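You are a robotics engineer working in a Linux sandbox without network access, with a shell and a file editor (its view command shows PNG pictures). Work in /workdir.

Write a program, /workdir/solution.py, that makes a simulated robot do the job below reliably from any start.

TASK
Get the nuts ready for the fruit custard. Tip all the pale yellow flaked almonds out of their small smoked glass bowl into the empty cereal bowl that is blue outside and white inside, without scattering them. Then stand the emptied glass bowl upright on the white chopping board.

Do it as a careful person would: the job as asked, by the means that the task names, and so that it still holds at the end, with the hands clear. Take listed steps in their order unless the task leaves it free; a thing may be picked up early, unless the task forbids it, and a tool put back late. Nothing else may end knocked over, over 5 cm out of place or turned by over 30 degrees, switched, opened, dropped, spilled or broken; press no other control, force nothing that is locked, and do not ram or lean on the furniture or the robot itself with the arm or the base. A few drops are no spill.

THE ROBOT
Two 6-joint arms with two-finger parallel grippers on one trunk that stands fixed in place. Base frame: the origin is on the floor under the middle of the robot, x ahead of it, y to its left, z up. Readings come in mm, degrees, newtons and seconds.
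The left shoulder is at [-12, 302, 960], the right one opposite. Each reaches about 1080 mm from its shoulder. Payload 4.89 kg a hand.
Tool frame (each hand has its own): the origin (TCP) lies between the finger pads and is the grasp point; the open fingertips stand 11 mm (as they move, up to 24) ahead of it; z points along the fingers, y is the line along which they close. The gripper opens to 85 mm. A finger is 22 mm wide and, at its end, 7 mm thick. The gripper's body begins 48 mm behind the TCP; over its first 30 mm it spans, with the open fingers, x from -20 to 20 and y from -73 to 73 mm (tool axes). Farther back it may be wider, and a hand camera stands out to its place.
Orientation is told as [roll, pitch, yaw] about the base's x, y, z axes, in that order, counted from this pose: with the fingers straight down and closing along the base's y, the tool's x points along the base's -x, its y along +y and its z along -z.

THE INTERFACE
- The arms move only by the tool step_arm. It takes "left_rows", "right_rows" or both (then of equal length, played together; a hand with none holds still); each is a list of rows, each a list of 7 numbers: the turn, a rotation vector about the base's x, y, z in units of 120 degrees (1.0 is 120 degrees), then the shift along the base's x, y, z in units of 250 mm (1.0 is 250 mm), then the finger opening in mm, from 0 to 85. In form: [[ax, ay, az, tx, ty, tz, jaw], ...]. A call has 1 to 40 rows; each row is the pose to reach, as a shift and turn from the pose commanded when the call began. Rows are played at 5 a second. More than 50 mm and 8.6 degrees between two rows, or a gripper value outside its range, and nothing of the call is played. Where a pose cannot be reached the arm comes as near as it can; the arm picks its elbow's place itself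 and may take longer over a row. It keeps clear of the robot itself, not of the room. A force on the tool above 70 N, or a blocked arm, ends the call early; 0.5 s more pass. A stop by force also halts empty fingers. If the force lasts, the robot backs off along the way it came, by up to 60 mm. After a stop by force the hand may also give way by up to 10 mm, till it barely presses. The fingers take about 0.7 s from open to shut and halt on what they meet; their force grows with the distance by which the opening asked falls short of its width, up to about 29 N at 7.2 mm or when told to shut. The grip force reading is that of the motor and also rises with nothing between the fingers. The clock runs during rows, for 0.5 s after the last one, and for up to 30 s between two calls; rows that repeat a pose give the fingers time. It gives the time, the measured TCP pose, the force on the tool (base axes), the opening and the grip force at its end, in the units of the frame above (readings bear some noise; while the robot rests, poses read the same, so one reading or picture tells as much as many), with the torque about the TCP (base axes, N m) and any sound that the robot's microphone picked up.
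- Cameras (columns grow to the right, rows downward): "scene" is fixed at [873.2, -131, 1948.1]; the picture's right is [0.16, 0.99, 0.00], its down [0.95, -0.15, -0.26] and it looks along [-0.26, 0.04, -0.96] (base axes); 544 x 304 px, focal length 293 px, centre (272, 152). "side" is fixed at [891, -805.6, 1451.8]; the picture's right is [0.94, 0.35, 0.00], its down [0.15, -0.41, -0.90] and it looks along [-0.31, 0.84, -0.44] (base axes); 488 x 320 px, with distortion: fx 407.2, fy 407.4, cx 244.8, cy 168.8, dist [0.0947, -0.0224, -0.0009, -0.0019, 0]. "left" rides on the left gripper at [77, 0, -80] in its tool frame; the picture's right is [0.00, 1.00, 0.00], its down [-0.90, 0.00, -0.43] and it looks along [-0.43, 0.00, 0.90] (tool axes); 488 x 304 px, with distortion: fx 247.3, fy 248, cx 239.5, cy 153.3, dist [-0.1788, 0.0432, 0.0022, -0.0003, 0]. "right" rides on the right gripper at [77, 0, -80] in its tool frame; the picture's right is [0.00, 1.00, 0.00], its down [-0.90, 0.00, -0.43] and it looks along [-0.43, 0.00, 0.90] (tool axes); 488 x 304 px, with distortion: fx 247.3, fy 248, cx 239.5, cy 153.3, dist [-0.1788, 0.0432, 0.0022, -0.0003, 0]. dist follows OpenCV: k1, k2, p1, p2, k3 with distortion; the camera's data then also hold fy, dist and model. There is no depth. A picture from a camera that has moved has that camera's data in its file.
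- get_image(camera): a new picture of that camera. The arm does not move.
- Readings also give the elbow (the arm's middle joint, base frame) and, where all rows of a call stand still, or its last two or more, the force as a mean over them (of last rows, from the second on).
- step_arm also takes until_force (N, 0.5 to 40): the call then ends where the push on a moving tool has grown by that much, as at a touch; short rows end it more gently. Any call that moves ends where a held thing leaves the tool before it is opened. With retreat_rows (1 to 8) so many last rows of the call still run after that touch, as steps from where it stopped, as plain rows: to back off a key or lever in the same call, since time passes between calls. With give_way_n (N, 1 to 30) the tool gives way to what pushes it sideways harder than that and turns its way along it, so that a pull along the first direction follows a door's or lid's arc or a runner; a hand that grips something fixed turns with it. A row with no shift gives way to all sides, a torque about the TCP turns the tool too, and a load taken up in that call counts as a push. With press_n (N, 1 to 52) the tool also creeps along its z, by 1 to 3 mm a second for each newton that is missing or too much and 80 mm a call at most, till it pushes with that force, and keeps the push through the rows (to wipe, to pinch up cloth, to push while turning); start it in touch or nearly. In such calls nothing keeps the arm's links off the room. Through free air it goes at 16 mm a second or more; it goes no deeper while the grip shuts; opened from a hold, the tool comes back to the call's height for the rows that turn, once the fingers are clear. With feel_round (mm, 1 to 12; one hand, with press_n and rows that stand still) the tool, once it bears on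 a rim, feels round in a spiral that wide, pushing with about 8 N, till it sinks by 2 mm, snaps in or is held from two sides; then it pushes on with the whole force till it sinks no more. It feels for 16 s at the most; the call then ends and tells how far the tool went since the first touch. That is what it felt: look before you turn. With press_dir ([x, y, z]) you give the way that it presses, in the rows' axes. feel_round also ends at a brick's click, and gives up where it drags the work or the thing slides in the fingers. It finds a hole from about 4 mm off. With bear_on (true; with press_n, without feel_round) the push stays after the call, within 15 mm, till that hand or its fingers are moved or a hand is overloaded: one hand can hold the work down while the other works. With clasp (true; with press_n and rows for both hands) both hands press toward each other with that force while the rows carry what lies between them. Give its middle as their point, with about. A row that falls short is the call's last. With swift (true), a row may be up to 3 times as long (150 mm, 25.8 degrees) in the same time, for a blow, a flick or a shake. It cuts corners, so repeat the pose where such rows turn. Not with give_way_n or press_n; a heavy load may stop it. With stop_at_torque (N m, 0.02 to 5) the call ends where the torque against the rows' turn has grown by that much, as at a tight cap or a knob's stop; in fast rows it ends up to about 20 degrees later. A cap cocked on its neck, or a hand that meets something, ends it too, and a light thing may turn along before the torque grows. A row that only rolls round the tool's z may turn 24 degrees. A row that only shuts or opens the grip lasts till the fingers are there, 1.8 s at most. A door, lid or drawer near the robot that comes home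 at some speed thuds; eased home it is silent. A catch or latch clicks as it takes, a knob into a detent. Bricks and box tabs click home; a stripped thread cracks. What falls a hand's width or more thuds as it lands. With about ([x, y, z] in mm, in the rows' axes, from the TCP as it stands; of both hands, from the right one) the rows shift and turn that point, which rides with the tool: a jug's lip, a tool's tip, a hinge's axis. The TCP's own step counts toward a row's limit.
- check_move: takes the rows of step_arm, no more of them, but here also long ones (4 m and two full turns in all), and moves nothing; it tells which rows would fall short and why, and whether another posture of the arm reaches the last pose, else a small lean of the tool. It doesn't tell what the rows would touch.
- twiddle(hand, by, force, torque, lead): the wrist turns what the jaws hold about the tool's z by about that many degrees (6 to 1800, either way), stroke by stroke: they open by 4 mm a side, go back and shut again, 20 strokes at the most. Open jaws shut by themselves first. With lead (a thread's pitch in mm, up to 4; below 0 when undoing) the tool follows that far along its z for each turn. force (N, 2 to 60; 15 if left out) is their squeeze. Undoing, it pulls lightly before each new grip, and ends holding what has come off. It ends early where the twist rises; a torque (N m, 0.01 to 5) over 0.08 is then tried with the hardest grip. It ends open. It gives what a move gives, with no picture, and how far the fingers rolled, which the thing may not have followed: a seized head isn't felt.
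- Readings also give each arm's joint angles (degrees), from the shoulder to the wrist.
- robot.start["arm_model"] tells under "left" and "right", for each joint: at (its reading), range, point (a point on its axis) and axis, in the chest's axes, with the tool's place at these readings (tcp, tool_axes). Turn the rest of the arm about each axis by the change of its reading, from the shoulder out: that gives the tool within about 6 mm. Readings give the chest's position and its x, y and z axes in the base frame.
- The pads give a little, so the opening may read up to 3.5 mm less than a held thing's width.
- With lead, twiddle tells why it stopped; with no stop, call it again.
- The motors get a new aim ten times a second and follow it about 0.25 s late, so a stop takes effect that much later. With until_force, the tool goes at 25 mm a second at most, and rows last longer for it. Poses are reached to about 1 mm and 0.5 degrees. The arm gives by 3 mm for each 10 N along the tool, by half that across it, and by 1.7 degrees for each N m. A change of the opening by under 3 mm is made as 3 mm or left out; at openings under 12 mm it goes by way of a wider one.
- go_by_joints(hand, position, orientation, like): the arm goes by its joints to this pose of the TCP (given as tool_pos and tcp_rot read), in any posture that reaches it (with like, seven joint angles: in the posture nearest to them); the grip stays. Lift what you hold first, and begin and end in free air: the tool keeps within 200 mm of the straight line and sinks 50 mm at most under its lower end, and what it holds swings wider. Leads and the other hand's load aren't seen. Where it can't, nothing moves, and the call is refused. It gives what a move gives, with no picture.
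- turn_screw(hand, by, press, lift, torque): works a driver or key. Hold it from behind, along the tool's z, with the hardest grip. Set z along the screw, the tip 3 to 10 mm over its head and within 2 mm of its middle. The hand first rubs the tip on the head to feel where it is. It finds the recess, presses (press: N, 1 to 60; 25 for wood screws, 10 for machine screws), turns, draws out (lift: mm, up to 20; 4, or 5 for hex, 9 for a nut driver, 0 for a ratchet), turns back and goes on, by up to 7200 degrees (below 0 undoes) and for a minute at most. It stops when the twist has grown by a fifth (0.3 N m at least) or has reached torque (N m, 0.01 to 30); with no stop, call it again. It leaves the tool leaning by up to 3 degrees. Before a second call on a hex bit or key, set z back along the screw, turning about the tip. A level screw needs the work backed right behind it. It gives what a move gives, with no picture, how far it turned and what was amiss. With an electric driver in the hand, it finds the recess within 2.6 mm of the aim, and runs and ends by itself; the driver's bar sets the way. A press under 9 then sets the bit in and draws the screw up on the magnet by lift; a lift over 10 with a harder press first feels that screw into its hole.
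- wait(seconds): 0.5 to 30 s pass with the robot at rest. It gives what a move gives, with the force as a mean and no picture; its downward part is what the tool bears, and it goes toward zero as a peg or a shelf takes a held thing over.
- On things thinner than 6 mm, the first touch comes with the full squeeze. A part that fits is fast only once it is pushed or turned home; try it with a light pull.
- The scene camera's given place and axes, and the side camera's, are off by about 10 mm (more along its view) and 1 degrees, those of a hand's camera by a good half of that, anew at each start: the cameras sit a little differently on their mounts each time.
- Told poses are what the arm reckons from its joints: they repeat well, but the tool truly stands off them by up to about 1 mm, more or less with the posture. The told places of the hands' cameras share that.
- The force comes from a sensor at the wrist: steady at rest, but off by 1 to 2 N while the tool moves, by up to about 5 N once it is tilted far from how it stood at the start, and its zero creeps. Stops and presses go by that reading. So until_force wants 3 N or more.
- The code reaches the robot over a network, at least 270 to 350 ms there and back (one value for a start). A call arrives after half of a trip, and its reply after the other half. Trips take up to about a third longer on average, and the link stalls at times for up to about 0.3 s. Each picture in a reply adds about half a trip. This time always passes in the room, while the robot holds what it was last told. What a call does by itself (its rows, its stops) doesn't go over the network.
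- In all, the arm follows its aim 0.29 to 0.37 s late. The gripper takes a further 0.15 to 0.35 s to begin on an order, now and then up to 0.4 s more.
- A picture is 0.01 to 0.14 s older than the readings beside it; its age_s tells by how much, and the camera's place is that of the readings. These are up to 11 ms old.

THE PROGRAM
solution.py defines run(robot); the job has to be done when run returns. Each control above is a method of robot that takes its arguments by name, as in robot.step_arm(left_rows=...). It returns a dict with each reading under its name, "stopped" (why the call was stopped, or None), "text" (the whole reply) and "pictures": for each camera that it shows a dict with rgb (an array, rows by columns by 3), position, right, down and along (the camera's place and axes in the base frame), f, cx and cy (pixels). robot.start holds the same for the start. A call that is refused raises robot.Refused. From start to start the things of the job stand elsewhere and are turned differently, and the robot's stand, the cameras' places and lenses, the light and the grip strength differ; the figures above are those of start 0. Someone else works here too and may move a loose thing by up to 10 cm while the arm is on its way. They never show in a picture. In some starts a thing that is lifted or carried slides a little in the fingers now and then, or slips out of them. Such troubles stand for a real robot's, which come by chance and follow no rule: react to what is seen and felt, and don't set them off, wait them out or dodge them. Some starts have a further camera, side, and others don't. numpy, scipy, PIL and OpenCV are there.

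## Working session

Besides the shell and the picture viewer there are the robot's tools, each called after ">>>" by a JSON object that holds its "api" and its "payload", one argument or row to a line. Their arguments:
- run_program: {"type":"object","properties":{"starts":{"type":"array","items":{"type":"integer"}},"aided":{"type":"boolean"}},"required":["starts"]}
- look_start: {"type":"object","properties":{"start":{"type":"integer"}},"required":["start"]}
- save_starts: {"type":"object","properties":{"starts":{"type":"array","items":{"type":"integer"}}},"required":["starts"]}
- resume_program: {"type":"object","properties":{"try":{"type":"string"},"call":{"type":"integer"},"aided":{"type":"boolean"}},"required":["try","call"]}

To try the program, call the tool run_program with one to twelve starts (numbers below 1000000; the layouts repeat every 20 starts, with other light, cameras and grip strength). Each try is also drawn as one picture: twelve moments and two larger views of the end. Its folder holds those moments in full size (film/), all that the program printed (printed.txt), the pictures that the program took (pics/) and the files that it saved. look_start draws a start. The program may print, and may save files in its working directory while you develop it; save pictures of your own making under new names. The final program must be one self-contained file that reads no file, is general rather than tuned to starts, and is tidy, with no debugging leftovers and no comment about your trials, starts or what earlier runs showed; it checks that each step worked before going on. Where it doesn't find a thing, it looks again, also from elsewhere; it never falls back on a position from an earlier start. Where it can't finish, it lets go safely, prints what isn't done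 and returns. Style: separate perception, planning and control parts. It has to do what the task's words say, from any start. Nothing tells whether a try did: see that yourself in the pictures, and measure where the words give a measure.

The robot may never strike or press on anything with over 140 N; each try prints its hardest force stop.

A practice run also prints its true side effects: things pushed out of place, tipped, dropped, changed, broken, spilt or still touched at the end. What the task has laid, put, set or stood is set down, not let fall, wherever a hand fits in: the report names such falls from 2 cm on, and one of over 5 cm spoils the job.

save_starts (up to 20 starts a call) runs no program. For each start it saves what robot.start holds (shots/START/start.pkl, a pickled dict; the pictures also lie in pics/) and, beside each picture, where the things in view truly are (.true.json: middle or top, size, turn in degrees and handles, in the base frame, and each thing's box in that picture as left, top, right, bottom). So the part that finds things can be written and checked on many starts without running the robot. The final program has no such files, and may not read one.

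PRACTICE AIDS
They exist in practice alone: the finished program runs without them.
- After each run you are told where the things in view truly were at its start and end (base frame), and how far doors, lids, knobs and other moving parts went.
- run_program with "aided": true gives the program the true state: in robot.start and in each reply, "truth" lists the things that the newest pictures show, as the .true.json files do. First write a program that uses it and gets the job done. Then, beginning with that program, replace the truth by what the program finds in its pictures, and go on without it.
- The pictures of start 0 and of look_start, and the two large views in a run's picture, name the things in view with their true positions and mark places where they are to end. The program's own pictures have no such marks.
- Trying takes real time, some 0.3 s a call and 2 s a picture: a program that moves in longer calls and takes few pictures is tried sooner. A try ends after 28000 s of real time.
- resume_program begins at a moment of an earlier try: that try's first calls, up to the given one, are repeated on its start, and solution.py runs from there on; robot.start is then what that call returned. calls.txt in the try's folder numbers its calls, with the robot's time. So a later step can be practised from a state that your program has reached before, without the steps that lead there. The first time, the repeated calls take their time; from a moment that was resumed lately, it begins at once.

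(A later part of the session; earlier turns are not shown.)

View /workdir/pics/a.png

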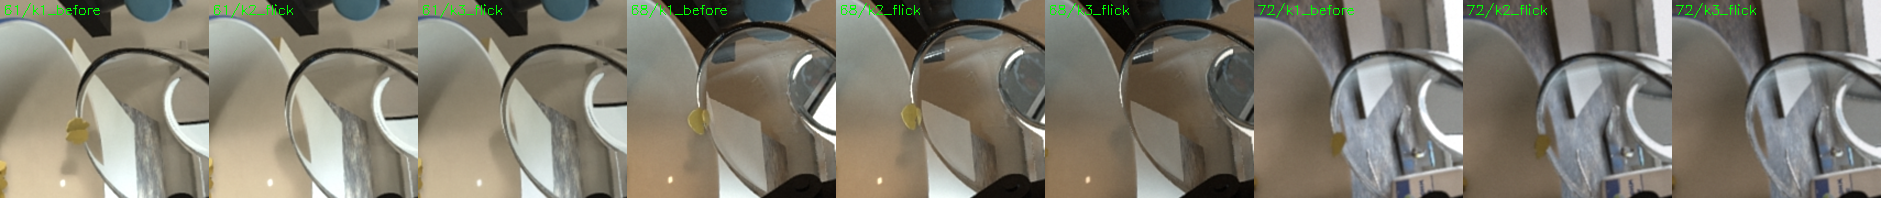

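```bash
cd /workdir && cat dev/build.sh && wc -l dev/part*.py && cat dev/part0_head.py dev/part1_see.py
```

```text
#!/bin/bash
cd /workdir; cat dev/part0_head.py > solution.py; echo >> solution.py; cat dev/part1_see.py dev/part2_plan.py dev/part3_control.py >> solution.py
for x in "$@"; do cat dev/$x.py >> solution.py; done
python3 -c "import ast;ast.parse(open('/workdir/solution.py').read())" && wc -l solution.py
  106 dev/part0_head.py
  325 dev/part1_see.py
  141 dev/part2_plan.py
  389 dev/part3_control.py
  961 total
"""Tip the flaked almonds into the cereal bowl, then stand their glass bowl on the chopping board.

The glass bowl is wider than the jaws, so the right hand pinches its wall and tips it over the
opposite lip. Lengths are in mm and angles in degrees, in the base frame unless said otherwise.
"""
import itertools
from collections import namedtuple

import cv2
import numpy as np
from scipy.spatial.transform import Rotation

# The things of the job. The glass bowl is measured at the dark line that shows along its rim.
GLASS_RADIUS = 54.0
GLASS_HEIGHT = 51.0
GLASS_WALL_LEAN = 17.0            # of the wall below the rim, from the vertical
GLASS_PROFILE = ((10, 48), (28, 43), (41, 27), (48, 12), (53, 0), (60, -6))   # radius and depth
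HEAP_HEIGHT = 22.0
CEREAL_RADIUS = 74.0
CEREAL_HEIGHT = 68.0
BOARD_SIZE = (300.0, 200.0)
BOARD_HEIGHT = 12.0
USUAL_WORKTOP = 900.0             # only seeds the search: the height is then measured
WORKSPACE_MIDDLE, WORKSPACE_REACH = (650.0, 0.0), 600.0

# The hand, in its tool frame.
FULL_OPENING = 85.0
FINGER_WIDTH = 22.0
PAD_LENGTH = 37.5
TIP_OPEN, TIP_SHUT = 11.0, 24.0

ALMOND_YELLOW = 0.45              # least value of View.yellow on an almond

UP = np.array([0.0, 0.0, 1.0])
LEFT = np.array([0.0, 1.0, 0.0])
FINGERS_DOWN = np.diag([-1.0, 1.0, -1.0])

Pose = namedtuple("Pose", "point axes")


class Trouble(Exception):
    """The job cannot go on."""


class Setback(Trouble):
    """A step has failed, but the hand is empty and can fetch the glass bowl again."""


# ---------------------------------------------------------------------------------- geometry

def heading(azimuth):
    return np.array([np.cos(np.radians(azimuth)), np.sin(np.radians(azimuth)), 0.0])


def azimuth_of(vector):
    return np.degrees(np.arctan2(vector[1], vector[0]))


def turn(axis, angle):
    return Rotation.from_rotvec(np.radians(angle) * np.asarray(axis, float)).as_matrix()


def ring(count):
    return np.array([heading(360.0 * k / count) for k in range(count)])


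def apart(a, b):
    """Distance between two points as seen from above."""
    return np.hypot(a[0] - b[0], a[1] - b[1])


def at_height(point, height):
    return np.array([point[0], point[1], height], float)


def compose(a, b):
    return Pose(a.point + a.axes @ b.point, a.axes @ b.axes)


def inverse(pose):
    return Pose(-pose.axes.T @ pose.point, pose.axes.T)


def shifted(pose, shift):
    return Pose(pose.point + shift, pose.axes)


def spin_between(a, b):
    """The rotation vector, in degrees, that turns one pose into the other."""
    return np.degrees(Rotation.from_matrix(b.axes @ a.axes.T).as_rotvec())


def between(a, b, share):
    return Pose(a.point + share * (b.point - a.point), turn(spin_between(a, b), share) @ a.axes)


def tool_pose(reading, hand):
    angles = Rotation.from_euler("xyz", reading[hand + "_tcp_rot"], degrees=True)
    return Pose(np.array(reading[hand + "_tool_pos"], float), angles.as_matrix() @ FINGERS_DOWN)


def camera_pose(picture):
    axes = np.column_stack([picture["right"], picture["down"], picture["along"]])
    return Pose(np.array(picture["position"], float), axes)


# -------------------------------------------------------------------------------- perception

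class Mount:
    """Where a hand's camera sits in the tool frame: as told, and how far it is off that."""

    def __init__(self, start, hand):
        self.told = compose(inverse(tool_pose(start, hand)), camera_pose(start["pictures"][hand]))
        self.error = np.zeros(3)


class View:
    """A picture with its camera model. Whatever it does not show is sampled as NaN."""

    def __init__(self, picture, mount=None, opening=FULL_OPENING):
        self.camera = camera_pose(picture)
        self.lens = np.array([[picture["f"], 0, picture["cx"]],
                              [0, picture.get("fy", picture["f"]), picture["cy"]], [0, 0, 1]])
        self.distortion = np.array(picture.get("dist", np.zeros(5)), float)
        rgb = cv2.GaussianBlur(picture["rgb"].astype(np.float32), (0, 0), 0.7)
        red, green, blue = np.moveaxis(np.log(rgb + 8), 2, 0)
        self.whole = np.log(rgb.mean(axis=2) + 6)
        self.light = self.whole.copy()
        self.yellow = green - blue - np.abs(red - green - 0.05)
        self.red = red - green
        self.blue = blue - red
        if mount is not None:
            self.tool = compose(self.camera, inverse(mount.told))
            self.camera = shifted(self.camera, self.tool.axes @ mount.error)
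            self._hide_fingers(shifted(mount.told, mount.error), opening)

    def _rays(self, axes):
        """The unit rays of all pixels, as columns, for a camera with these axes."""
        rows, columns = self.light.shape
        pixels = np.dstack(np.meshgrid(np.arange(columns), np.arange(rows))).astype(np.float32)
        flat = cv2.undistortPoints(pixels.reshape(-1, 1, 2), self.lens, self.distortion)[:, 0]
        rays = axes @ np.vstack([flat.T, np.ones(len(flat))])
        return rays / np.linalg.norm(rays, axis=0)

    def _hide(self, mask):
        for image in (self.light, self.yellow, self.red, self.blue):
            image[mask.reshape(image.shape)] = np.nan

    def _hide_fingers(self, camera, opening):
        """Leave out the camera's own fingers and their links, each taken as a box."""
        rays = self._rays(camera.axes)
        tip = TIP_SHUT - (TIP_SHUT - TIP_OPEN) * (opening / FULL_OPENING) ** 2
        boxes = [[[-13, opening / 2 - 2, -60], [13, opening / 2 + 16, tip + 2]],
                 [[-22, opening / 2, -80], [22, 80, tip - 32]]]
        for box, side in itertools.product(boxes, (-1, 1)):
            hits = (np.array(box) * [1, side, 1] - camera.point)[:, :, None] / (rays + 1e-9)
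            self._hide(hits.min(axis=0).max(axis=0) < hits.max(axis=0).min(axis=0))

    def hide_hand(self, tool):
        """Leave out the other hand, taken as a row of balls."""
        rays = self._rays(self.camera.axes)
        for back in range(0, 300, 25):
            ball = tool.point - back * tool.axes[:, 2] - self.camera.point
            self._hide((ball @ rays).clip(0) ** 2 > ball @ ball - min(28 + back / 2, 56) ** 2)

    def sample(self, image, points):
        """The image's values at a two-dimensional array of points in the room."""
        local = (points - self.camera.point) @ self.camera.axes
        depth = np.maximum(local[..., 2], 1.0)
        x, y = local[..., 0] / depth, local[..., 1] / depth
        k1, k2, p1, p2, k3 = self.distortion
        r2 = x * x + y * y
        gain = 1 + r2 * (k1 + r2 * (k2 + r2 * k3))
        u = self.lens[0, 0] * (x * gain + 2 * p1 * x * y + p2 * (r2 + 2 * x * x)) + self.lens[0, 2]
        v = self.lens[1, 1] * (y * gain + p1 * (r2 + 2 * y * y) + 2 * p2 * x * y) + self.lens[1, 2]
        u = np.where((local[..., 2] > 10) & (r2 < 2.5), u, -9.0)
        return cv2.remap(image, u.astype(np.float32), v.astype(np.float32), cv2.INTER_LINEAR,
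                         borderValue=float("nan"))


class Area:
    """A level square of cells, on which pictures are laid out as if seen from above."""

    def __init__(self, middle, reach, cell):
        self.cell = cell
        self.points = np.asarray(middle, float) + self.offsets(reach)

    def offsets(self, reach):
        steps = np.arange(-int(reach / self.cell), int(reach / self.cell) + 1) * self.cell
        x, y = np.meshgrid(steps, steps, indexing="ij")
        return np.dstack([x, y, np.zeros_like(x)])

    def disc(self, radius):
        return np.linalg.norm(self.offsets(radius), axis=2) <= radius

    def peaks(self, score, least, spacing):
        """The places that score at least so much, best first."""
        score = score.copy()
        while score.max() >= least:
            place = self.points[np.unravel_index(score.argmax(), score.shape)]
            yield place
            score[np.linalg.norm(self.points - place, axis=2) < spacing] = -np.inf


def correlate(image, kernel):
    return cv2.filter2D(np.nan_to_num(image).astype(np.float32), -1, kernel.astype(np.float32),
                        borderType=cv2.BORDER_CONSTANT)


def mean_under(image, mask, least_seen=0.3):
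    """The mean of what is seen under a mask, with the mask laid on every cell in turn."""
    seen = correlate(np.isfinite(image), mask)
    return correlate(image, mask) / np.maximum(seen, least_seen * mask.sum())


def maximise(score, start, spans, steps):
    """Search a grid about the start, then ever finer grids about the best so far."""
    best, spans, steps = (np.array(values, float) for values in (start, spans, steps))
    for _ in range(4):
        ranges = [np.arange(-round(span / step), round(span / step) + 1) * step
                  for span, step in zip(spans, steps)]
        trials = best + np.array(list(itertools.product(*ranges)))
        scores = np.concatenate([score(trials[k:k + 500]) for k in range(0, len(trials), 500)])
        best, spans, steps = trials[scores.argmax()], np.minimum(spans, steps), steps / 2
    return best, scores.max()


def pad_edges():
    """Points on the edges of the wide open pads, each with the way to its brighter side."""
    points, brighter = [], []
    x, tip, root = FINGER_WIDTH / 2, TIP_OPEN, TIP_OPEN - PAD_LENGTH
    for side in (-1, 1):
        face, rubber, back = (side * (FULL_OPENING / 2 + depth) for depth in (0, 1, 7.5))
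        for a, b, way in (((2 - x, face, tip), (x - 2, face, tip), (0, 0, 1)),
                          ((-x, face, tip - 2), (-x, face, root + 4), (-1, 0, 0)),
                          ((x, rubber, tip - 2), (x, rubber, root + 2), (0, side, 0)),
                          ((x, back, tip - 12), (x, back, root + 2), (0, -side, 0))):
            points.extend(np.linspace(a, b, 12))
            brighter.extend([way] * 12)
    return np.array(points), np.array(brighter, float)


def measure_mount_error(view):
    """How far a hand's camera sits off its place, from where it sees its own open pads."""
    points, brighter = (part @ view.tool.axes.T for part in pad_edges())
    points += view.tool.point
    rays = points - view.camera.point
    rays /= np.linalg.norm(rays, axis=1, keepdims=True)
    aside = 0.7 * brighter / np.linalg.norm(np.cross(brighter, rays), axis=1, keepdims=True)

    def contrast(errors):
        moved = points - (errors @ view.tool.axes.T)[:, None]
        rise = view.sample(view.whole, moved + aside) - view.sample(view.whole, moved - aside)
        return np.nan_to_num(np.tanh(rise / 0.5)).mean(axis=1)

    error, quality = maximise(contrast, np.zeros(3), (15, 15, 22), (1.5, 1.5, 2))
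    return error if quality > 0.4 else np.zeros(3)


def heap_score(view, area):
    """High where a round yellow patch of the heap's size lies, with no yellow or red round it."""
    yellow = view.sample(view.yellow, area.points)
    red = view.sample(view.red, area.points)
    offsets = area.offsets(62)
    radius = np.linalg.norm(offsets, axis=2)
    inside, outside = [], []
    for way in ring(6):
        sector = offsets @ way >= 0.85 * radius
        inside.append(mean_under(yellow, sector & (radius > 10) & (radius < 28)))
        outside.append(mean_under(yellow, sector & (radius > 46) & (radius < 62)))
    reddish = mean_under(np.maximum(red - 0.4, 0), area.disc(40))
    return np.min(inside, axis=0) - np.max(outside, axis=0).clip(0) - 2 * reddish


class Relief:
    """The edges that a view shows on an area. Those of almonds are left out."""

    def __init__(self, view, area):
        self.cell = area.cell
        light = view.sample(view.light, area.points)
        almonds = np.nan_to_num(view.sample(view.yellow, area.points)) > ALMOND_YELLOW
        light[cv2.dilate(almonds.astype(np.uint8), area.disc(8).astype(np.uint8)) > 0] = np.nan
        slope = np.array(np.gradient(light, area.cell))
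        steepness = np.hypot(*slope)
        self.slope = slope / np.hypot(steepness, 0.02)
        self.rough = np.tanh((steepness / 0.04) ** 2)

    def edge_fit(self, depth, part=True, least_seen=0.8):
        """How much brighter it gets across an outline, given as each cell's depth inside it."""
        edge = np.maximum(1 - np.abs(depth) / self.cell, 0) * part
        edge /= edge.sum()
        inward = np.gradient(depth, self.cell)
        seen = np.maximum(correlate(np.isfinite(self.rough), edge), least_seen)
        return sum(correlate(self.slope[k], edge * inward[k]) for k in (0, 1)) / seen

    def clutter(self, depth):
        return 0.6 * mean_under(self.rough, depth > 12)


def cereal_score(view, area):
    """High where a bright, plain disc of the cereal bowl's size lies."""
    relief = Relief(view, area)
    depth = CEREAL_RADIUS - np.linalg.norm(area.offsets(CEREAL_RADIUS + 10), axis=2)
    return relief.edge_fit(depth) - relief.clutter(depth)


def board_score(view, area):
    """High where a bright, plain oblong of the board's size lies, however it is turned.

    One side may hang over the worktop's edge, and then shows against a floor that is brighter.
    """
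    relief = Relief(view, area)
    offsets = area.offsets(np.hypot(*BOARD_SIZE) / 2 + 10)
    scores = []
    for angle in range(0, 180, 3):
        depths = [BOARD_SIZE[k % 2] / 2 - offsets @ heading(angle + 90 * k) for k in range(4)]
        inside = np.min(depths, axis=0)
        sides = np.sort([relief.edge_fit(depth, depth == inside, 0.5) for depth in depths], axis=0)
        sides[0] = np.maximum(sides[0], -0.8 * sides[0])
        scores.append(sides.mean(axis=0) - relief.clutter(inside))
    return np.max(scores, axis=0)


def likely_places(score, views, height):
    """The best places for a thing by all views, allowing for cameras that are a little off."""
    area = Area(at_height(WORKSPACE_MIDDLE, height), WORKSPACE_REACH, 5)
    slack = area.disc(20).astype(np.uint8)
    maps = [score(view, area).clip(0) for view in views]
    agreed = sum(0.7 * cv2.dilate(each, slack) + 0.3 * each for each in maps)
    return itertools.islice(area.peaks(agreed, 0.15, 100), 3)


def find_heap(view, guess):
    area = Area(guess, 200, 3)
    return next(area.peaks(heap_score(view, area), 0.15, 50), None)


def find_board(view, guess):
    """The middle of the board's top near the guess, or None."""
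    area = Area(guess, 320, 4)
    near = np.linalg.norm(area.points - guess, axis=2) < 130
    return next(area.peaks(board_score(view, area) * near, 0.45, 50), None)


def circle_fits(score, guess, upward):
    """The few best places of a level circle near the guess, each with its score."""
    area = Area(guess, 120, 2.5)
    coarse = np.array([score(row) for row in area.points])
    return [maximise(score, place, (4, 4, upward), (2, 2, 3))
            for place in itertools.islice(area.peaks(coarse, -1, 15), 5)]


def cereal_rim_score(view, centres):
    """How much of a rim shows at each place: a plain inside that ends in blue or in the dark."""
    def at(image, beyond):
        return view.sample(image, centres[:, None] + outward * (CEREAL_RADIUS + beyond))

    outward = ring(60)
    inside = [at(view.light, beyond) for beyond in (-6, -12, -18)]
    plain = np.exp(-((inside[0] - 2 * inside[1] + inside[2]) / 0.2) ** 2)
    bluer = np.tanh((np.maximum(at(view.blue, -1), at(view.blue, 0.5)) - at(view.blue, -6)) / 0.15)
    darker = np.tanh((inside[0] - at(view.light, 2)) / 0.4)
    rim = plain * (0.7 * np.maximum(bluer, darker) + 0.3 * np.minimum(bluer, darker))
    return np.nan_to_num(rim * (at(view.yellow, -6) < ALMOND_YELLOW)).mean(axis=1)


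def find_cereal_bowl(view, guess):
    """The middle of the cereal bowl's rim near the guess, if nearly all of that rim shows."""
    fits = circle_fits(lambda centres: cereal_rim_score(view, centres), guess, 3)
    centre, quality = max(fits, key=lambda fit: fit[1])
    return at_height(centre, guess[2]) if quality > 0.38 else None


def confirm_cereal_bowl(view, expected):
    """The middle of the cereal bowl's rim, if a good part of it shows just where expected."""
    centre, quality = maximise(lambda centres: cereal_rim_score(view, centres),
                               expected, (8, 8, 3), (2, 2, 3))
    return at_height(centre, expected[2]) if quality > 0.25 else None


def glass_rim_score(view, centres, axes):
    """How well the glass bowl's rim, a thin dark line, shows at each of these places."""
    outward = ring(90) @ axes.T
    points = centres[:, None] + GLASS_RADIUS * outward
    aside = np.cross(points - view.camera.point, np.cross(axes[:, 2], outward))
    aside *= 2.2 / np.linalg.norm(aside, axis=2, keepdims=True)
    beside = np.minimum(view.sample(view.light, points + aside),
                        view.sample(view.light, points - aside))
    darker = np.maximum(beside - view.sample(view.light, points), -0.05)
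    return np.nan_to_num(np.tanh(darker / 0.5)).mean(axis=1)


def almond_share(view, points):
    """The share of these points that look like almonds, among those that are in view."""
    yellow = view.sample(view.yellow, points)
    return (yellow > ALMOND_YELLOW).sum() / max(np.isfinite(yellow).sum(), 1)


def almonds_in_glass(view, glass):
    """How much of the glass bowl's inner face, up to and over its lip, is covered with almonds."""
    profile = np.linspace(GLASS_PROFILE[:-1], GLASS_PROFILE[1:], 6, endpoint=False).reshape(-1, 2)
    face = np.array([ring(120) * radius - UP * depth for radius, depth in profile])
    return almond_share(view, glass.point + face @ glass.axes.T)


def almonds_in_cereal_bowl(view, rim):
    """How much of the cereal bowl's bottom is covered with almonds."""
    bottom = rim - UP * (CEREAL_HEIGHT - 15)
    return almond_share(view, bottom + np.array([ring(24) * radius for radius in (8, 16, 24)]))


def find_glass_bowl(view, guess):
    """The middle of an upright glass bowl's rim near the guess, or None. A filled one wins.

    Blur makes the rim faint, so it is judged against the chance fits of the same picture.
    """
    fits = circle_fits(lambda centres: glass_rim_score(view, centres, np.eye(3)), guess, 12)
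    qualities = [quality for _, quality in fits]
    least = max(0.1, 3 * min(qualities), 0.6 * max(qualities))
    return max((centre for centre, quality in fits if quality > least), default=None,
               key=lambda centre: almonds_in_glass(view, Pose(centre, np.eye(3))))


def measure_slide(view, glass):
    """How far along the fingers the held bowl is from this pose, or None if it does not show."""
    slide, quality = maximise(
        lambda slides: glass_rim_score(view, glass.point + slides * view.tool.axes[:, 2], glass.axes),
        [10], [20], [1])
    return slide[0] if quality > 0.07 else None
```

```bash
cd /workdir && cat dev/part2_plan.py
```

```text
# ---------------------------------------------------------------------------------- planning

# A pose of the glass bowl has its origin in the middle of the rim, z out of the opening, and x
# from the pinched wall to the pouring lip. GRIP is the tool in that frame: the fingers lean as
# the wall does and stop short of the almonds, with the camera to the right.
GRIP = Pose(np.array([-52.0, 0.0, -3.0]),
            turn(LEFT, -GLASS_WALL_LEAN) @ turn(UP, 90) @ FINGERS_DOWN)
FAR_STANDOFF, NEAR_STANDOFF = 130.0, 45.0
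CARRY_HEIGHT = CEREAL_HEIGHT + GLASS_HEIGHT + 25   # of the glass bowl's rim over the worktop
SET_DOWN_GAP = 14.0
CHECK_TILT = 25.0                                  # the camera then sees most of the cereal bowl
FULL_TILT = 124.0                                  # no almond stays behind
CARRY_TILT = 85.0                                  # up to it the hand is higher than the bowl
WATCH_POINT = np.array([430.0, 470.0, 1250.0])     # for the left hand, out of the right arm's way


def standing(rim, azimuth):
    return Pose(rim, turn(UP, azimuth))


def pouring(cereal_rim, azimuth, tilt):
    """The glass bowl tipped over the cereal bowl, always clear of that bowl's rim.

    The lip sinks as the tilt grows, and draws back, since the almonds slide out forwards.
    """
    axes = turn(UP, azimuth) @ turn(LEFT, tilt)
    lip = (cereal_rim + heading(azimuth) * np.interp(tilt, (0, 60, 120), (10, -10, -25))
           + UP * np.interp(tilt, (0, 30, 70, 120), (76, 57, 16, 11)))
    return Pose(lip - axes[:, 0] * GLASS_RADIUS, axes)


def tipping(cereal_rim, azimuth, first, last, step):
    count = int(np.ceil(abs(last - first) / step))
    return [pouring(cereal_rim, azimuth, tilt) for tilt in np.linspace(first, last, count + 1)]


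def tilt_of(glass):
    return np.degrees(np.arccos(np.clip(glass.axes[2, 2], -1, 1)))


def lifting(glass, height):
    """The glass bowl's way straight up to this height, gently at first, and out of a full tilt."""
    axes = glass.axes @ turn(LEFT, min(CARRY_TILT - tilt_of(glass), 0))
    top = Pose(at_height(glass.point, height), axes)
    return [between(glass, top, 0.12), top]


def way_to_stand(glass, goal, height):
    """The glass bowl's way over the other things, at this height, to just above the goal.

    A tipped bowl is mostly righted on the way down.
    """
    way = lifting(glass, height)
    axes = between(way[-1], goal, 0.4 if tilt_of(glass) > 45 else 1).axes
    return way + [Pose(at_height(goal.point, height), axes), shifted(goal, UP * SET_DOWN_GAP)]


def tool_at(glass, back=0.0):
    """The tool at its grip on the glass bowl, or drawn back from there along the fingers."""
    tool = compose(glass, GRIP)
    return shifted(tool, -back * tool.axes[:, 2])


def glass_at(tool, slide=0.0):
    return compose(shifted(tool, slide * tool.axes[:, 2]), inverse(GRIP))


def looking_at(target, azimuth, distance, aside=0.0):
    """The tool, turned as for the grip, where its camera has the target in full view."""
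    axes = turn(UP, azimuth) @ GRIP.axes
    return Pose(target - axes @ [-distance / 3, aside, distance], axes)


def watching(target):
    """The left hand at its waiting place, with its camera turned to the target."""
    way = target - WATCH_POINT
    lean = np.degrees(np.arctan2(apart(target, WATCH_POINT), -way[2])) - 22
    return Pose(WATCH_POINT, turn(UP, azimuth_of(way)) @ turn(LEFT, -lean) @ FINGERS_DOWN)


def in_steps(start, path, stride, swing):
    """The path cut into even steps of at most stride mm and swing degrees."""
    steps = []
    for goal in path:
        size = max(np.linalg.norm(goal.point - start.point) / stride,
                   np.linalg.norm(spin_between(start, goal)) / swing)
        shares = np.linspace(0, 1, int(np.ceil(size - 1e-3)) + 1)[1:]
        steps.extend(between(start, goal, share) for share in shares)
        start = goal
    return steps


class Chain:
    """An arm's joints, to tell beforehand which paths it can follow in one posture."""

    def __init__(self, start, hand):
        model = start["arm_model"][hand]
        chest, origin = np.array(start["chest axes"]), np.array(start["chest position"])
        self.real = np.any(model["axis"], axis=1)
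        self.rest = np.array(model["at"])[self.real]
        self.limits = np.array(model["range"])[self.real]
        self.pivots = np.array(model["point"])[self.real] @ chest + origin
        self.axes = np.array(model["axis"])[self.real] @ chest
        self.tool = Pose(model["tcp"] @ chest + origin, (model["tool_axes"] @ chest).T)

    def bearing(self, point):
        return azimuth_of(point - self.pivots[0])

    def _place(self, angles):
        """The tool's pose at these joint angles, with each joint's pivot and axis."""
        link, pivots, axes = Pose(np.zeros(3), np.eye(3)), [], []
        for pivot, axis, angle in zip(self.pivots, self.axes, angles - self.rest):
            pivots.append(link.point + link.axes @ pivot)
            axes.append(link.axes @ axis)
            rotation = turn(axis, angle)
            link = compose(link, Pose(pivot - rotation @ pivot, rotation))
        return compose(link, self.tool), np.array(pivots), np.array(axes)

    def _solve(self, goal, angles):
        """Nearby joint angles for the goal, well off the limits and a straight wrist, or None."""
        for _ in range(20):
            tool, pivots, axes = self._place(angles)
            spin = np.radians(spin_between(tool, goal))
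            error = np.concatenate([goal.point - tool.point, 200 * spin])
            if np.linalg.norm(error) < 1:
                inside = np.all((angles > self.limits[:, 0] + 3) & (angles < self.limits[:, 1] - 3))
                return angles if inside and abs(axes[3] @ axes[5]) < 0.95 else None
            jacobian = np.hstack([np.cross(axes, tool.point - pivots), 200 * axes])
            step = np.degrees(np.linalg.solve(jacobian @ jacobian.T + 10 * np.eye(6), jacobian @ error))
            angles = angles + step * min(1, 20 / np.abs(step).max())
        return None

    def can_follow(self, readings, path):
        angles = np.array(readings)[self.real]
        for goal in in_steps(self._place(angles)[0], path, 100, 20):
            angles = self._solve(goal, angles)
            if angles is None:
                return False
        return True
```

```bash
cd /workdir && cat dev/part3_control.py; ls dev; cat dev/shake.py 2>/dev/null || cat dev/*shake*
```

```text
# ----------------------------------------------------------------------------------- control

ASTRIDE_OPENING = 24.0            # lets the fingers pass down either side of the wall
WALL_OPENINGS = (2.0, 9.0)        # what the jaws read with the wall between them
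TOUCH_FORCE = 4.5
FEW_ALMONDS = 0.006               # as a share of the glass bowl's face: about one flake
ATTEMPTS = 5


class Arm:
    """Moves one arm along paths of tool poses and takes pictures with its camera."""

    def __init__(self, robot, hand):
        self.robot, self.hand = robot, hand
        self.reading = robot.start
        self.aim = self.pose
        self.jaw = FULL_OPENING
        self.chain = Chain(robot.start, hand)
        self.mount = Mount(robot.start, hand)

    @property
    def pose(self):
        return tool_pose(self.reading, self.hand)

    @property
    def opening(self):
        return self.reading[self.hand + "_opening"]

    def view(self, picture):
        if not self.mount.error.any() and self.opening > FULL_OPENING - 2:
            self.mount.error = measure_mount_error(View(picture, self.mount))
        return View(picture, self.mount, self.opening)

    def look(self):
        return self.view(self.robot.get_image(camera=self.hand)["pictures"][self.hand])

    def choose_azimuth(self, place, offsets, path_for):
        """The first of the azimuths, counted from the place's bearing, whose path can be followed."""
        joints = self.reading[self.hand + "_joint angles"]
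        azimuths = self.chain.bearing(place) + np.array(offsets)
        return next((a for a in azimuths if self.chain.can_follow(joints, path_for(a))), None)

    def play(self, path, stride=40, swing=7, rest=1, **options):
        """Play the path. Returns why the arm stopped short of its end, or None."""
        steps = in_steps(self.aim, path, stride, swing) + [path[-1]] * rest
        for first in range(0, len(steps), 40):
            batch = steps[first:first + 40]
            rows = [self._row(pose) for pose in batch]
            self.reading = self.robot.step_arm(**{self.hand + "_rows": rows}, **options)
            self.aim = batch[-1]
            if self.reading["stopped"] or np.linalg.norm(self.pose.point - self.aim.point) > 12:
                self.aim = self.pose
                return self.reading["stopped"] or "the pose is out of reach"
        return None

    def _row(self, pose):
        spin, shift = spin_between(self.aim, pose), pose.point - self.aim.point
        return np.concatenate([spin / 120, shift / 250, [self.jaw]]).tolist()

    def move(self, *path, **pace):
        stopped = self.play(path, **pace)
        if stopped:
            raise Trouble(f"the {self.hand} arm stopped: {stopped}")

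    def feel(self, goal):
        """Go slowly towards the goal. Returns whether something was touched on the way."""
        return self.play([goal], stride=5, until_force=TOUCH_FORCE) is not None

    def set_jaw(self, opening):
        self.jaw = opening
        self.play([self.aim], rest=4)


class Job:
    """The steps of the job, and what is known of its things."""

    def __init__(self, robot):
        self.robot = robot
        self.left, self.right = Arm(robot, "left"), Arm(robot, "right")
        pictures = robot.start["pictures"]
        self.fixed_cameras = [name for name in pictures if name not in ("left", "right")]
        self.overviews = [View(pictures[name]) for name in self.fixed_cameras]
        self.overviews += [arm.view(pictures[arm.hand]) for arm in (self.left, self.right)]
        self.worktop, self.worktop_measured = USUAL_WORKTOP, False
        self.glass = self.cereal = self.board = None     # middles of the rims and of the board's top
        self.watched = None                              # what the left camera is turned to
        self.last_stand = None                           # the glass bowl's pose when it was taken
        self.slide = self.slide_at_grip = 0.0
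        self.cereal_stays_put = False
        self.holding = self.tipped = self.emptied = self.on_board = self.almonds_arrived = False

    def do(self):
        self.find_board()
        self.find_cereal_bowl()
        for _ in range(ATTEMPTS):
            try:
                self.pick_up()
                if not self.emptied:
                    self.pour()
                self.stand_on_board()
            except Setback as setback:
                print(f"Trying again: {setback}.")
                self.draw_back()
            if self.emptied and self.on_board:
                break
        self.check_cereal_bowl()

    def undone(self):
        return [step for step, done in (
            ("the glass bowl is not emptied", self.emptied),
            ("the almonds were not seen in the cereal bowl", self.almonds_arrived),
            ("the glass bowl does not stand on the board", self.on_board)) if not done]

    # Finding the things.

    def level(self, place, height):
        return at_height(place, self.worktop + height)

    def guesses(self, last, score, height):
        """Where a thing was last, then what the overviews suggest, then what new ones suggest."""
        if last is not None:
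            yield self.level(last, height)
        yield from likely_places(score, self.overviews, self.worktop + height)
        self.overviews = list(self.look_round())
        yield from likely_places(score, self.overviews, self.worktop + height)

    def look_round(self):
        middle = self.level(WORKSPACE_MIDDLE, 0)
        for shift in ((0, 150, 0), (200, -100, 0), (0, -350, 0)):
            view = self.look_down_on(middle + shift, 400, aside=-100)
            if view is not None:
                yield view
        yield self.left.look()
        for name in self.fixed_cameras:
            yield View(self.robot.get_image(camera=name)["pictures"][name])

    def look_down_on(self, target, distance, aside):
        """A picture of the target from the right hand, or None if the hand cannot get there."""
        def path_for(azimuth):
            goal = looking_at(target, azimuth, distance, aside)
            height = max(goal.point[2], self.right.aim.point[2])
            return [Pose(at_height(self.right.aim.point, height), self.right.aim.axes),
                    Pose(at_height(goal.point, height), goal.axes), goal]

        azimuth = self.right.choose_azimuth(target, (0, -20, 20), path_for)
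        if azimuth is None:
            return None
        self.right.move(*path_for(azimuth))
        return self.right.look()

    @staticmethod
    def search(name, inspect, guesses):
        for guess in guesses:
            place = inspect(guess)
            if place is not None:
                return place
        raise Trouble(f"the {name} was not found")

    def look_for_board(self, guess):
        if self.watched is None or apart(guess, self.watched) > 100:
            self.left.move(watching(guess))
            self.watched = guess
        view = self.left.look()
        view.hide_hand(self.right.pose)
        return find_board(view, guess)

    def find_board(self):
        self.board = self.search("chopping board", self.look_for_board,
                                 self.guesses(self.board, board_score, BOARD_HEIGHT))

    def find_cereal_bowl(self):
        def inspect(guess):
            view = self.look_down_on(guess, 250, aside=70)
            return view and find_cereal_bowl(view, guess)

        self.cereal = self.search("cereal bowl", inspect,
                                  self.guesses(self.cereal, cereal_score, CEREAL_HEIGHT))

    def find_glass_bowl(self):
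        def inspect_rim(guess):
            view = self.look_down_on(guess, FAR_STANDOFF + 20, aside=-40)
            return view and find_glass_bowl(view, guess)

        def inspect_heap(guess):
            view = self.look_down_on(guess, 340, aside=-100)
            heap = view and find_heap(view, guess)
            return None if heap is None else inspect_rim(self.level(heap, GLASS_HEIGHT))

        if self.tipped:
            self.glass = self.search("glass bowl", inspect_rim,
                                     [self.glass, *(self.glass + 90 * ring(4))])
        else:
            self.glass = self.search("bowl of almonds", inspect_heap,
                                     self.guesses(self.glass, heap_score, HEAP_HEIGHT))
        if not self.worktop_measured:
            self.worktop, self.worktop_measured = self.glass[2] - GLASS_HEIGHT, True

    # Taking, carrying and leaving the glass bowl.

    def close_in(self):
        """Bring the fingers just over the wall, following the bowl till it is seen to stay put."""
        self.right.jaw = ASTRIDE_OPENING
        standoff = NEAR_STANDOFF
        for _ in range(6):
            azimuth = self.right.choose_azimuth(self.glass, (-5, 10, -20, 25), lambda a: [
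                tool_at(standing(self.glass, a), back) for back in (standoff, 0)])
            if azimuth is None:
                raise Trouble("the glass bowl is out of reach")
            if standoff > NEAR_STANDOFF:
                self.draw_back()
            self.right.move(tool_at(standing(self.glass, azimuth), standoff), stride=30)
            rim = find_glass_bowl(self.right.look(), self.glass)
            if rim is None:
                raise Setback("the glass bowl is no longer where it stood")
            shift, self.glass = apart(rim, self.glass), rim
            if standoff == NEAR_STANDOFF and shift < 6:
                return standing(rim, azimuth)
            standoff = NEAR_STANDOFF if shift < 25 else FAR_STANDOFF
        raise Setback("the glass bowl does not stay put")

    def pick_up(self):
        self.find_glass_bowl()
        self.last_stand = self.close_in()
        self.right.move(tool_at(self.last_stand, NEAR_STANDOFF - 8))
        if self.right.feel(tool_at(self.last_stand)):
            raise Setback("the fingers met something on the way down")
        self.right.set_jaw(0)
        self.slide = 0.0
        self.slide_at_grip = measure_slide(self.right.look(), glass_at(self.right.pose))
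        if self.slide_at_grip is None or not self.wall_is_held():
            raise Setback("the fingers did not close on the wall")
        self.holding, self.on_board = True, False

    def held_glass(self):
        return glass_at(self.right.aim, self.slide)

    def way_up(self):
        return lifting(self.held_glass(), self.worktop + CARRY_HEIGHT)

    def way_to_stand(self, glass):
        return way_to_stand(self.held_glass(), glass, self.worktop + CARRY_HEIGHT)

    def tool_path(self, path):
        """The tool's poses that take the held bowl along a path of its own poses."""
        return [tool_at(glass, self.slide) for glass in in_steps(self.held_glass(), path, 35, 8)]

    def wall_is_held(self):
        return WALL_OPENINGS[0] < self.right.opening < WALL_OPENINGS[1]

    def check_grip(self):
        if not self.wall_is_held():
            self.holding = False
            self.glass = self.level(self.held_glass().point, GLASS_HEIGHT)
            raise Setback("the glass bowl slipped out of the fingers")

    def carry(self, path, rest=1):
        stopped = self.right.play(self.tool_path(path), stride=48, swing=8.2, rest=rest)
        self.check_grip()
        if stopped:
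            raise Trouble(f"the right arm stopped: {stopped}")

    def look_at_hold(self):
        """A picture from the holding hand, which also tells how far the bowl has slid."""
        view = self.right.look()
        slide = measure_slide(view, glass_at(view.tool))
        if slide is not None:
            self.slide = max(slide - self.slide_at_grip, 0.0)
        return view

    def set_down(self, glass):
        """Carry the held bowl to this pose and lower it till it is felt to stand."""
        self.carry(self.way_to_stand(glass), rest=0)
        for _ in range(2):
            touched = self.right.feel(tool_at(shifted(glass, -UP * 20), self.slide))
            self.check_grip()
            if not touched:
                raise Trouble("nothing bears the glass bowl where it is to stand")
            if self.held_glass().point[2] < glass.point[2] + 8:
                break
        self.glass = at_height(self.held_glass().point, glass.point[2])

    def let_go(self):
        self.right.set_jaw(ASTRIDE_OPENING + 6)
        self.holding = False
        self.draw_back()

    def put_back(self):
        """Stand the held bowl where it was taken, a little to the side that the hand found free."""
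        if tilt_of(self.held_glass()) > 45:
            top = self.way_up()[-1]
            self.carry([top, standing(top.point, azimuth_of(top.axes[:, 1]) - 90)], rest=0)
        self.set_down(shifted(self.last_stand, -10 * self.last_stand.axes[:, 0]))
        self.let_go()

    def draw_back(self):
        """Open the fingers and lift them clear, first along their own line."""
        if self.right.jaw < ASTRIDE_OPENING:
            self.right.set_jaw(ASTRIDE_OPENING)
        tool = self.right.aim
        clear = shifted(tool, -NEAR_STANDOFF * tool.axes[:, 2])
        height = max(clear.point[2], self.worktop + GLASS_HEIGHT + FAR_STANDOFF)
        self.right.move(clear, Pose(at_height(clear.point, height), tool.axes), stride=20)

    # The two steps of the job.

    def tip_part_way(self):
        """Tip the glass bowl a little and see that the cereal bowl is below. Returns the azimuth."""
        rim = self.level(self.cereal, CEREAL_HEIGHT)
        azimuth = self.right.choose_azimuth(
            rim, (-80, -70, -90, -60, -100, -50),
            lambda a: self.tool_path(self.way_up() + tipping(rim, a, 0, FULL_TILT, 20)))
        if azimuth is None:
            raise Trouble("the arm cannot tip the glass bowl over the cereal bowl")
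        self.carry(self.way_up() + tipping(rim, azimuth, 0, CHECK_TILT, 6.5))
        seen = confirm_cereal_bowl(self.look_at_hold(), rim)
        if seen is None and not self.cereal_stays_put:
            self.put_back()
            self.find_cereal_bowl()
            self.cereal_stays_put = apart(self.cereal, rim) < 10
            raise Setback("the cereal bowl was not seen where it had stood")
        self.cereal = rim if seen is None else seen
        return azimuth

    def pour(self):
        azimuth = self.tip_part_way()

        def tilts(first, last, step):
            return tipping(self.cereal, azimuth, first, last, step)

        self.tipped = True
        self.carry(tilts(CHECK_TILT, 65, 4) + tilts(65, FULL_TILT, 2.2), rest=2)
        for _ in range(3):
            self.emptied = almonds_in_glass(self.look_at_hold(), self.held_glass()) < FEW_ALMONDS
            if self.emptied:
                break
            self.carry(2 * (tilts(FULL_TILT, 100, 8) + tilts(100, FULL_TILT, 8)), rest=2)

    def stand_on_board(self):
        for _ in range(3):
            rim = self.level(self.board, BOARD_HEIGHT + GLASS_HEIGHT)
            azimuth = self.right.choose_azimuth(
                rim, (-30, -15, 0, -45, 15),
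                lambda a: self.tool_path(self.way_to_stand(standing(rim, a)) + [standing(rim, a)]))
            if azimuth is None:
                raise Trouble("the chopping board is out of reach")
            self.set_down(standing(rim, azimuth))
            seen = self.look_for_board(self.level(self.board, BOARD_HEIGHT))
            if seen is None or apart(seen, rim) < 30:
                break
            self.board = seen
            self.look_at_hold()
        self.let_go()
        self.check_glass_bowl()

    def check_glass_bowl(self):
        view = self.right.look()
        rim = find_glass_bowl(view, self.glass)
        if rim is None:
            raise Setback("the glass bowl was not seen standing upright")
        self.glass = rim
        self.find_board()
        self.on_board = apart(rim, self.board) < 60
        self.emptied = almonds_in_glass(view, standing(rim, 0)) < FEW_ALMONDS

    def check_cereal_bowl(self):
        self.find_cereal_bowl()
        self.almonds_arrived = almonds_in_cereal_bowl(self.right.look(), self.cereal) > 0.3

    def give_up(self):
        """Leave the glass bowl standing, if it is still held, and take the hand away."""
        try:
            if self.holding:
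                self.put_back()
            else:
                self.draw_back()
        except (Trouble, self.robot.Refused) as trouble:
            print(f"Could not clear the hand: {trouble}.")


def run(robot):
    job = Job(robot)
    try:
        job.do()
    except (Trouble, robot.Refused) as trouble:
        print(f"Stopped: {trouble}.")
        job.give_up()
    undone = job.undone()
    print("Not done: " + "; ".join(undone) + "." if undone else
          "Done: the almonds are in the cereal bowl and the glass bowl stands on the board.")
across.py
aided1.py
aided2.py
base.py
build.sh
cache.py
data.py
ends.py
fault1.py
fault2.py
fault3.py
kin.py
kview.py
lib.py
mont.py
old_part0.py
old_part1.py
p0.py
part0_head.py
part1_see.py
part2_plan.py
part3_control.py
replay.py
shake.py
slides.sh
study.py
sum.py
t1.py
t10.py
t11.py
t12.py
t13.py
t14.py
t15.py
t16.py
t17.py
t18.py
t19.py
t2.py
t20.py
t21.py
t22.py
t23.py
t3.py
t4.py
t5.py
t6.py
t7.py
t8.py
t9.py
trace.py
v2
v3
view.py

def run(robot):
    R=[robot.start]
    def pic(tag):
        p=robot.get_image(camera='right')['pictures']['right']; cv2.imwrite(f'k{len(R)}_{tag}.png',p['rgb'][...,::-1])
    tool=tool_pose(R[0],'right'); g=glass_at(tool); lip=g.point+g.axes[:,0]*GLASS_RADIUS; ax=g.axes[:,1]; fw=np.cross(ax,UP)
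    def go(tag,seq,**k):
        rows=[[*(ax*a/120),*(np.array(s,float)/250),0] for a,s in seq]
        r=robot.step_arm(right_rows=rows,about=(lip-tool.point).tolist(),**k); R.append(r); print(tag,r['t'],r['stopped'],r['right_opening']); pic(tag)
    Z=np.zeros(3); pic('before')
    for m in MOVES:
        if m=='still': go(m,[(0,Z)]*8)
        if m=='rock': go(m,2*[(-8,Z),(-16,Z),(-24,Z),(-16,Z),(-8,Z),(0,Z)]+[(0,Z)])
        if m=='bob': go(m,3*[(0,UP*30),(0,Z)]+[(0,Z)])
        if m=='side': go(m,3*[(0,ax*15),(0,-ax*15)]+[(0,Z)]*2)
        if m=='fore': go(m,3*[(0,fw*15),(0,-fw*15)]+[(0,Z)]*2)
        if m=='flick': go(m,2*[(-22,UP*30),(-22,UP*30),(0,Z),(0,Z)],swift=True)
        if m=='big': go(m,2*[(0,UP*100),(0,UP*100),(0,Z),(0,Z)],swift=True)
MOVES='flick flick'.split()
```

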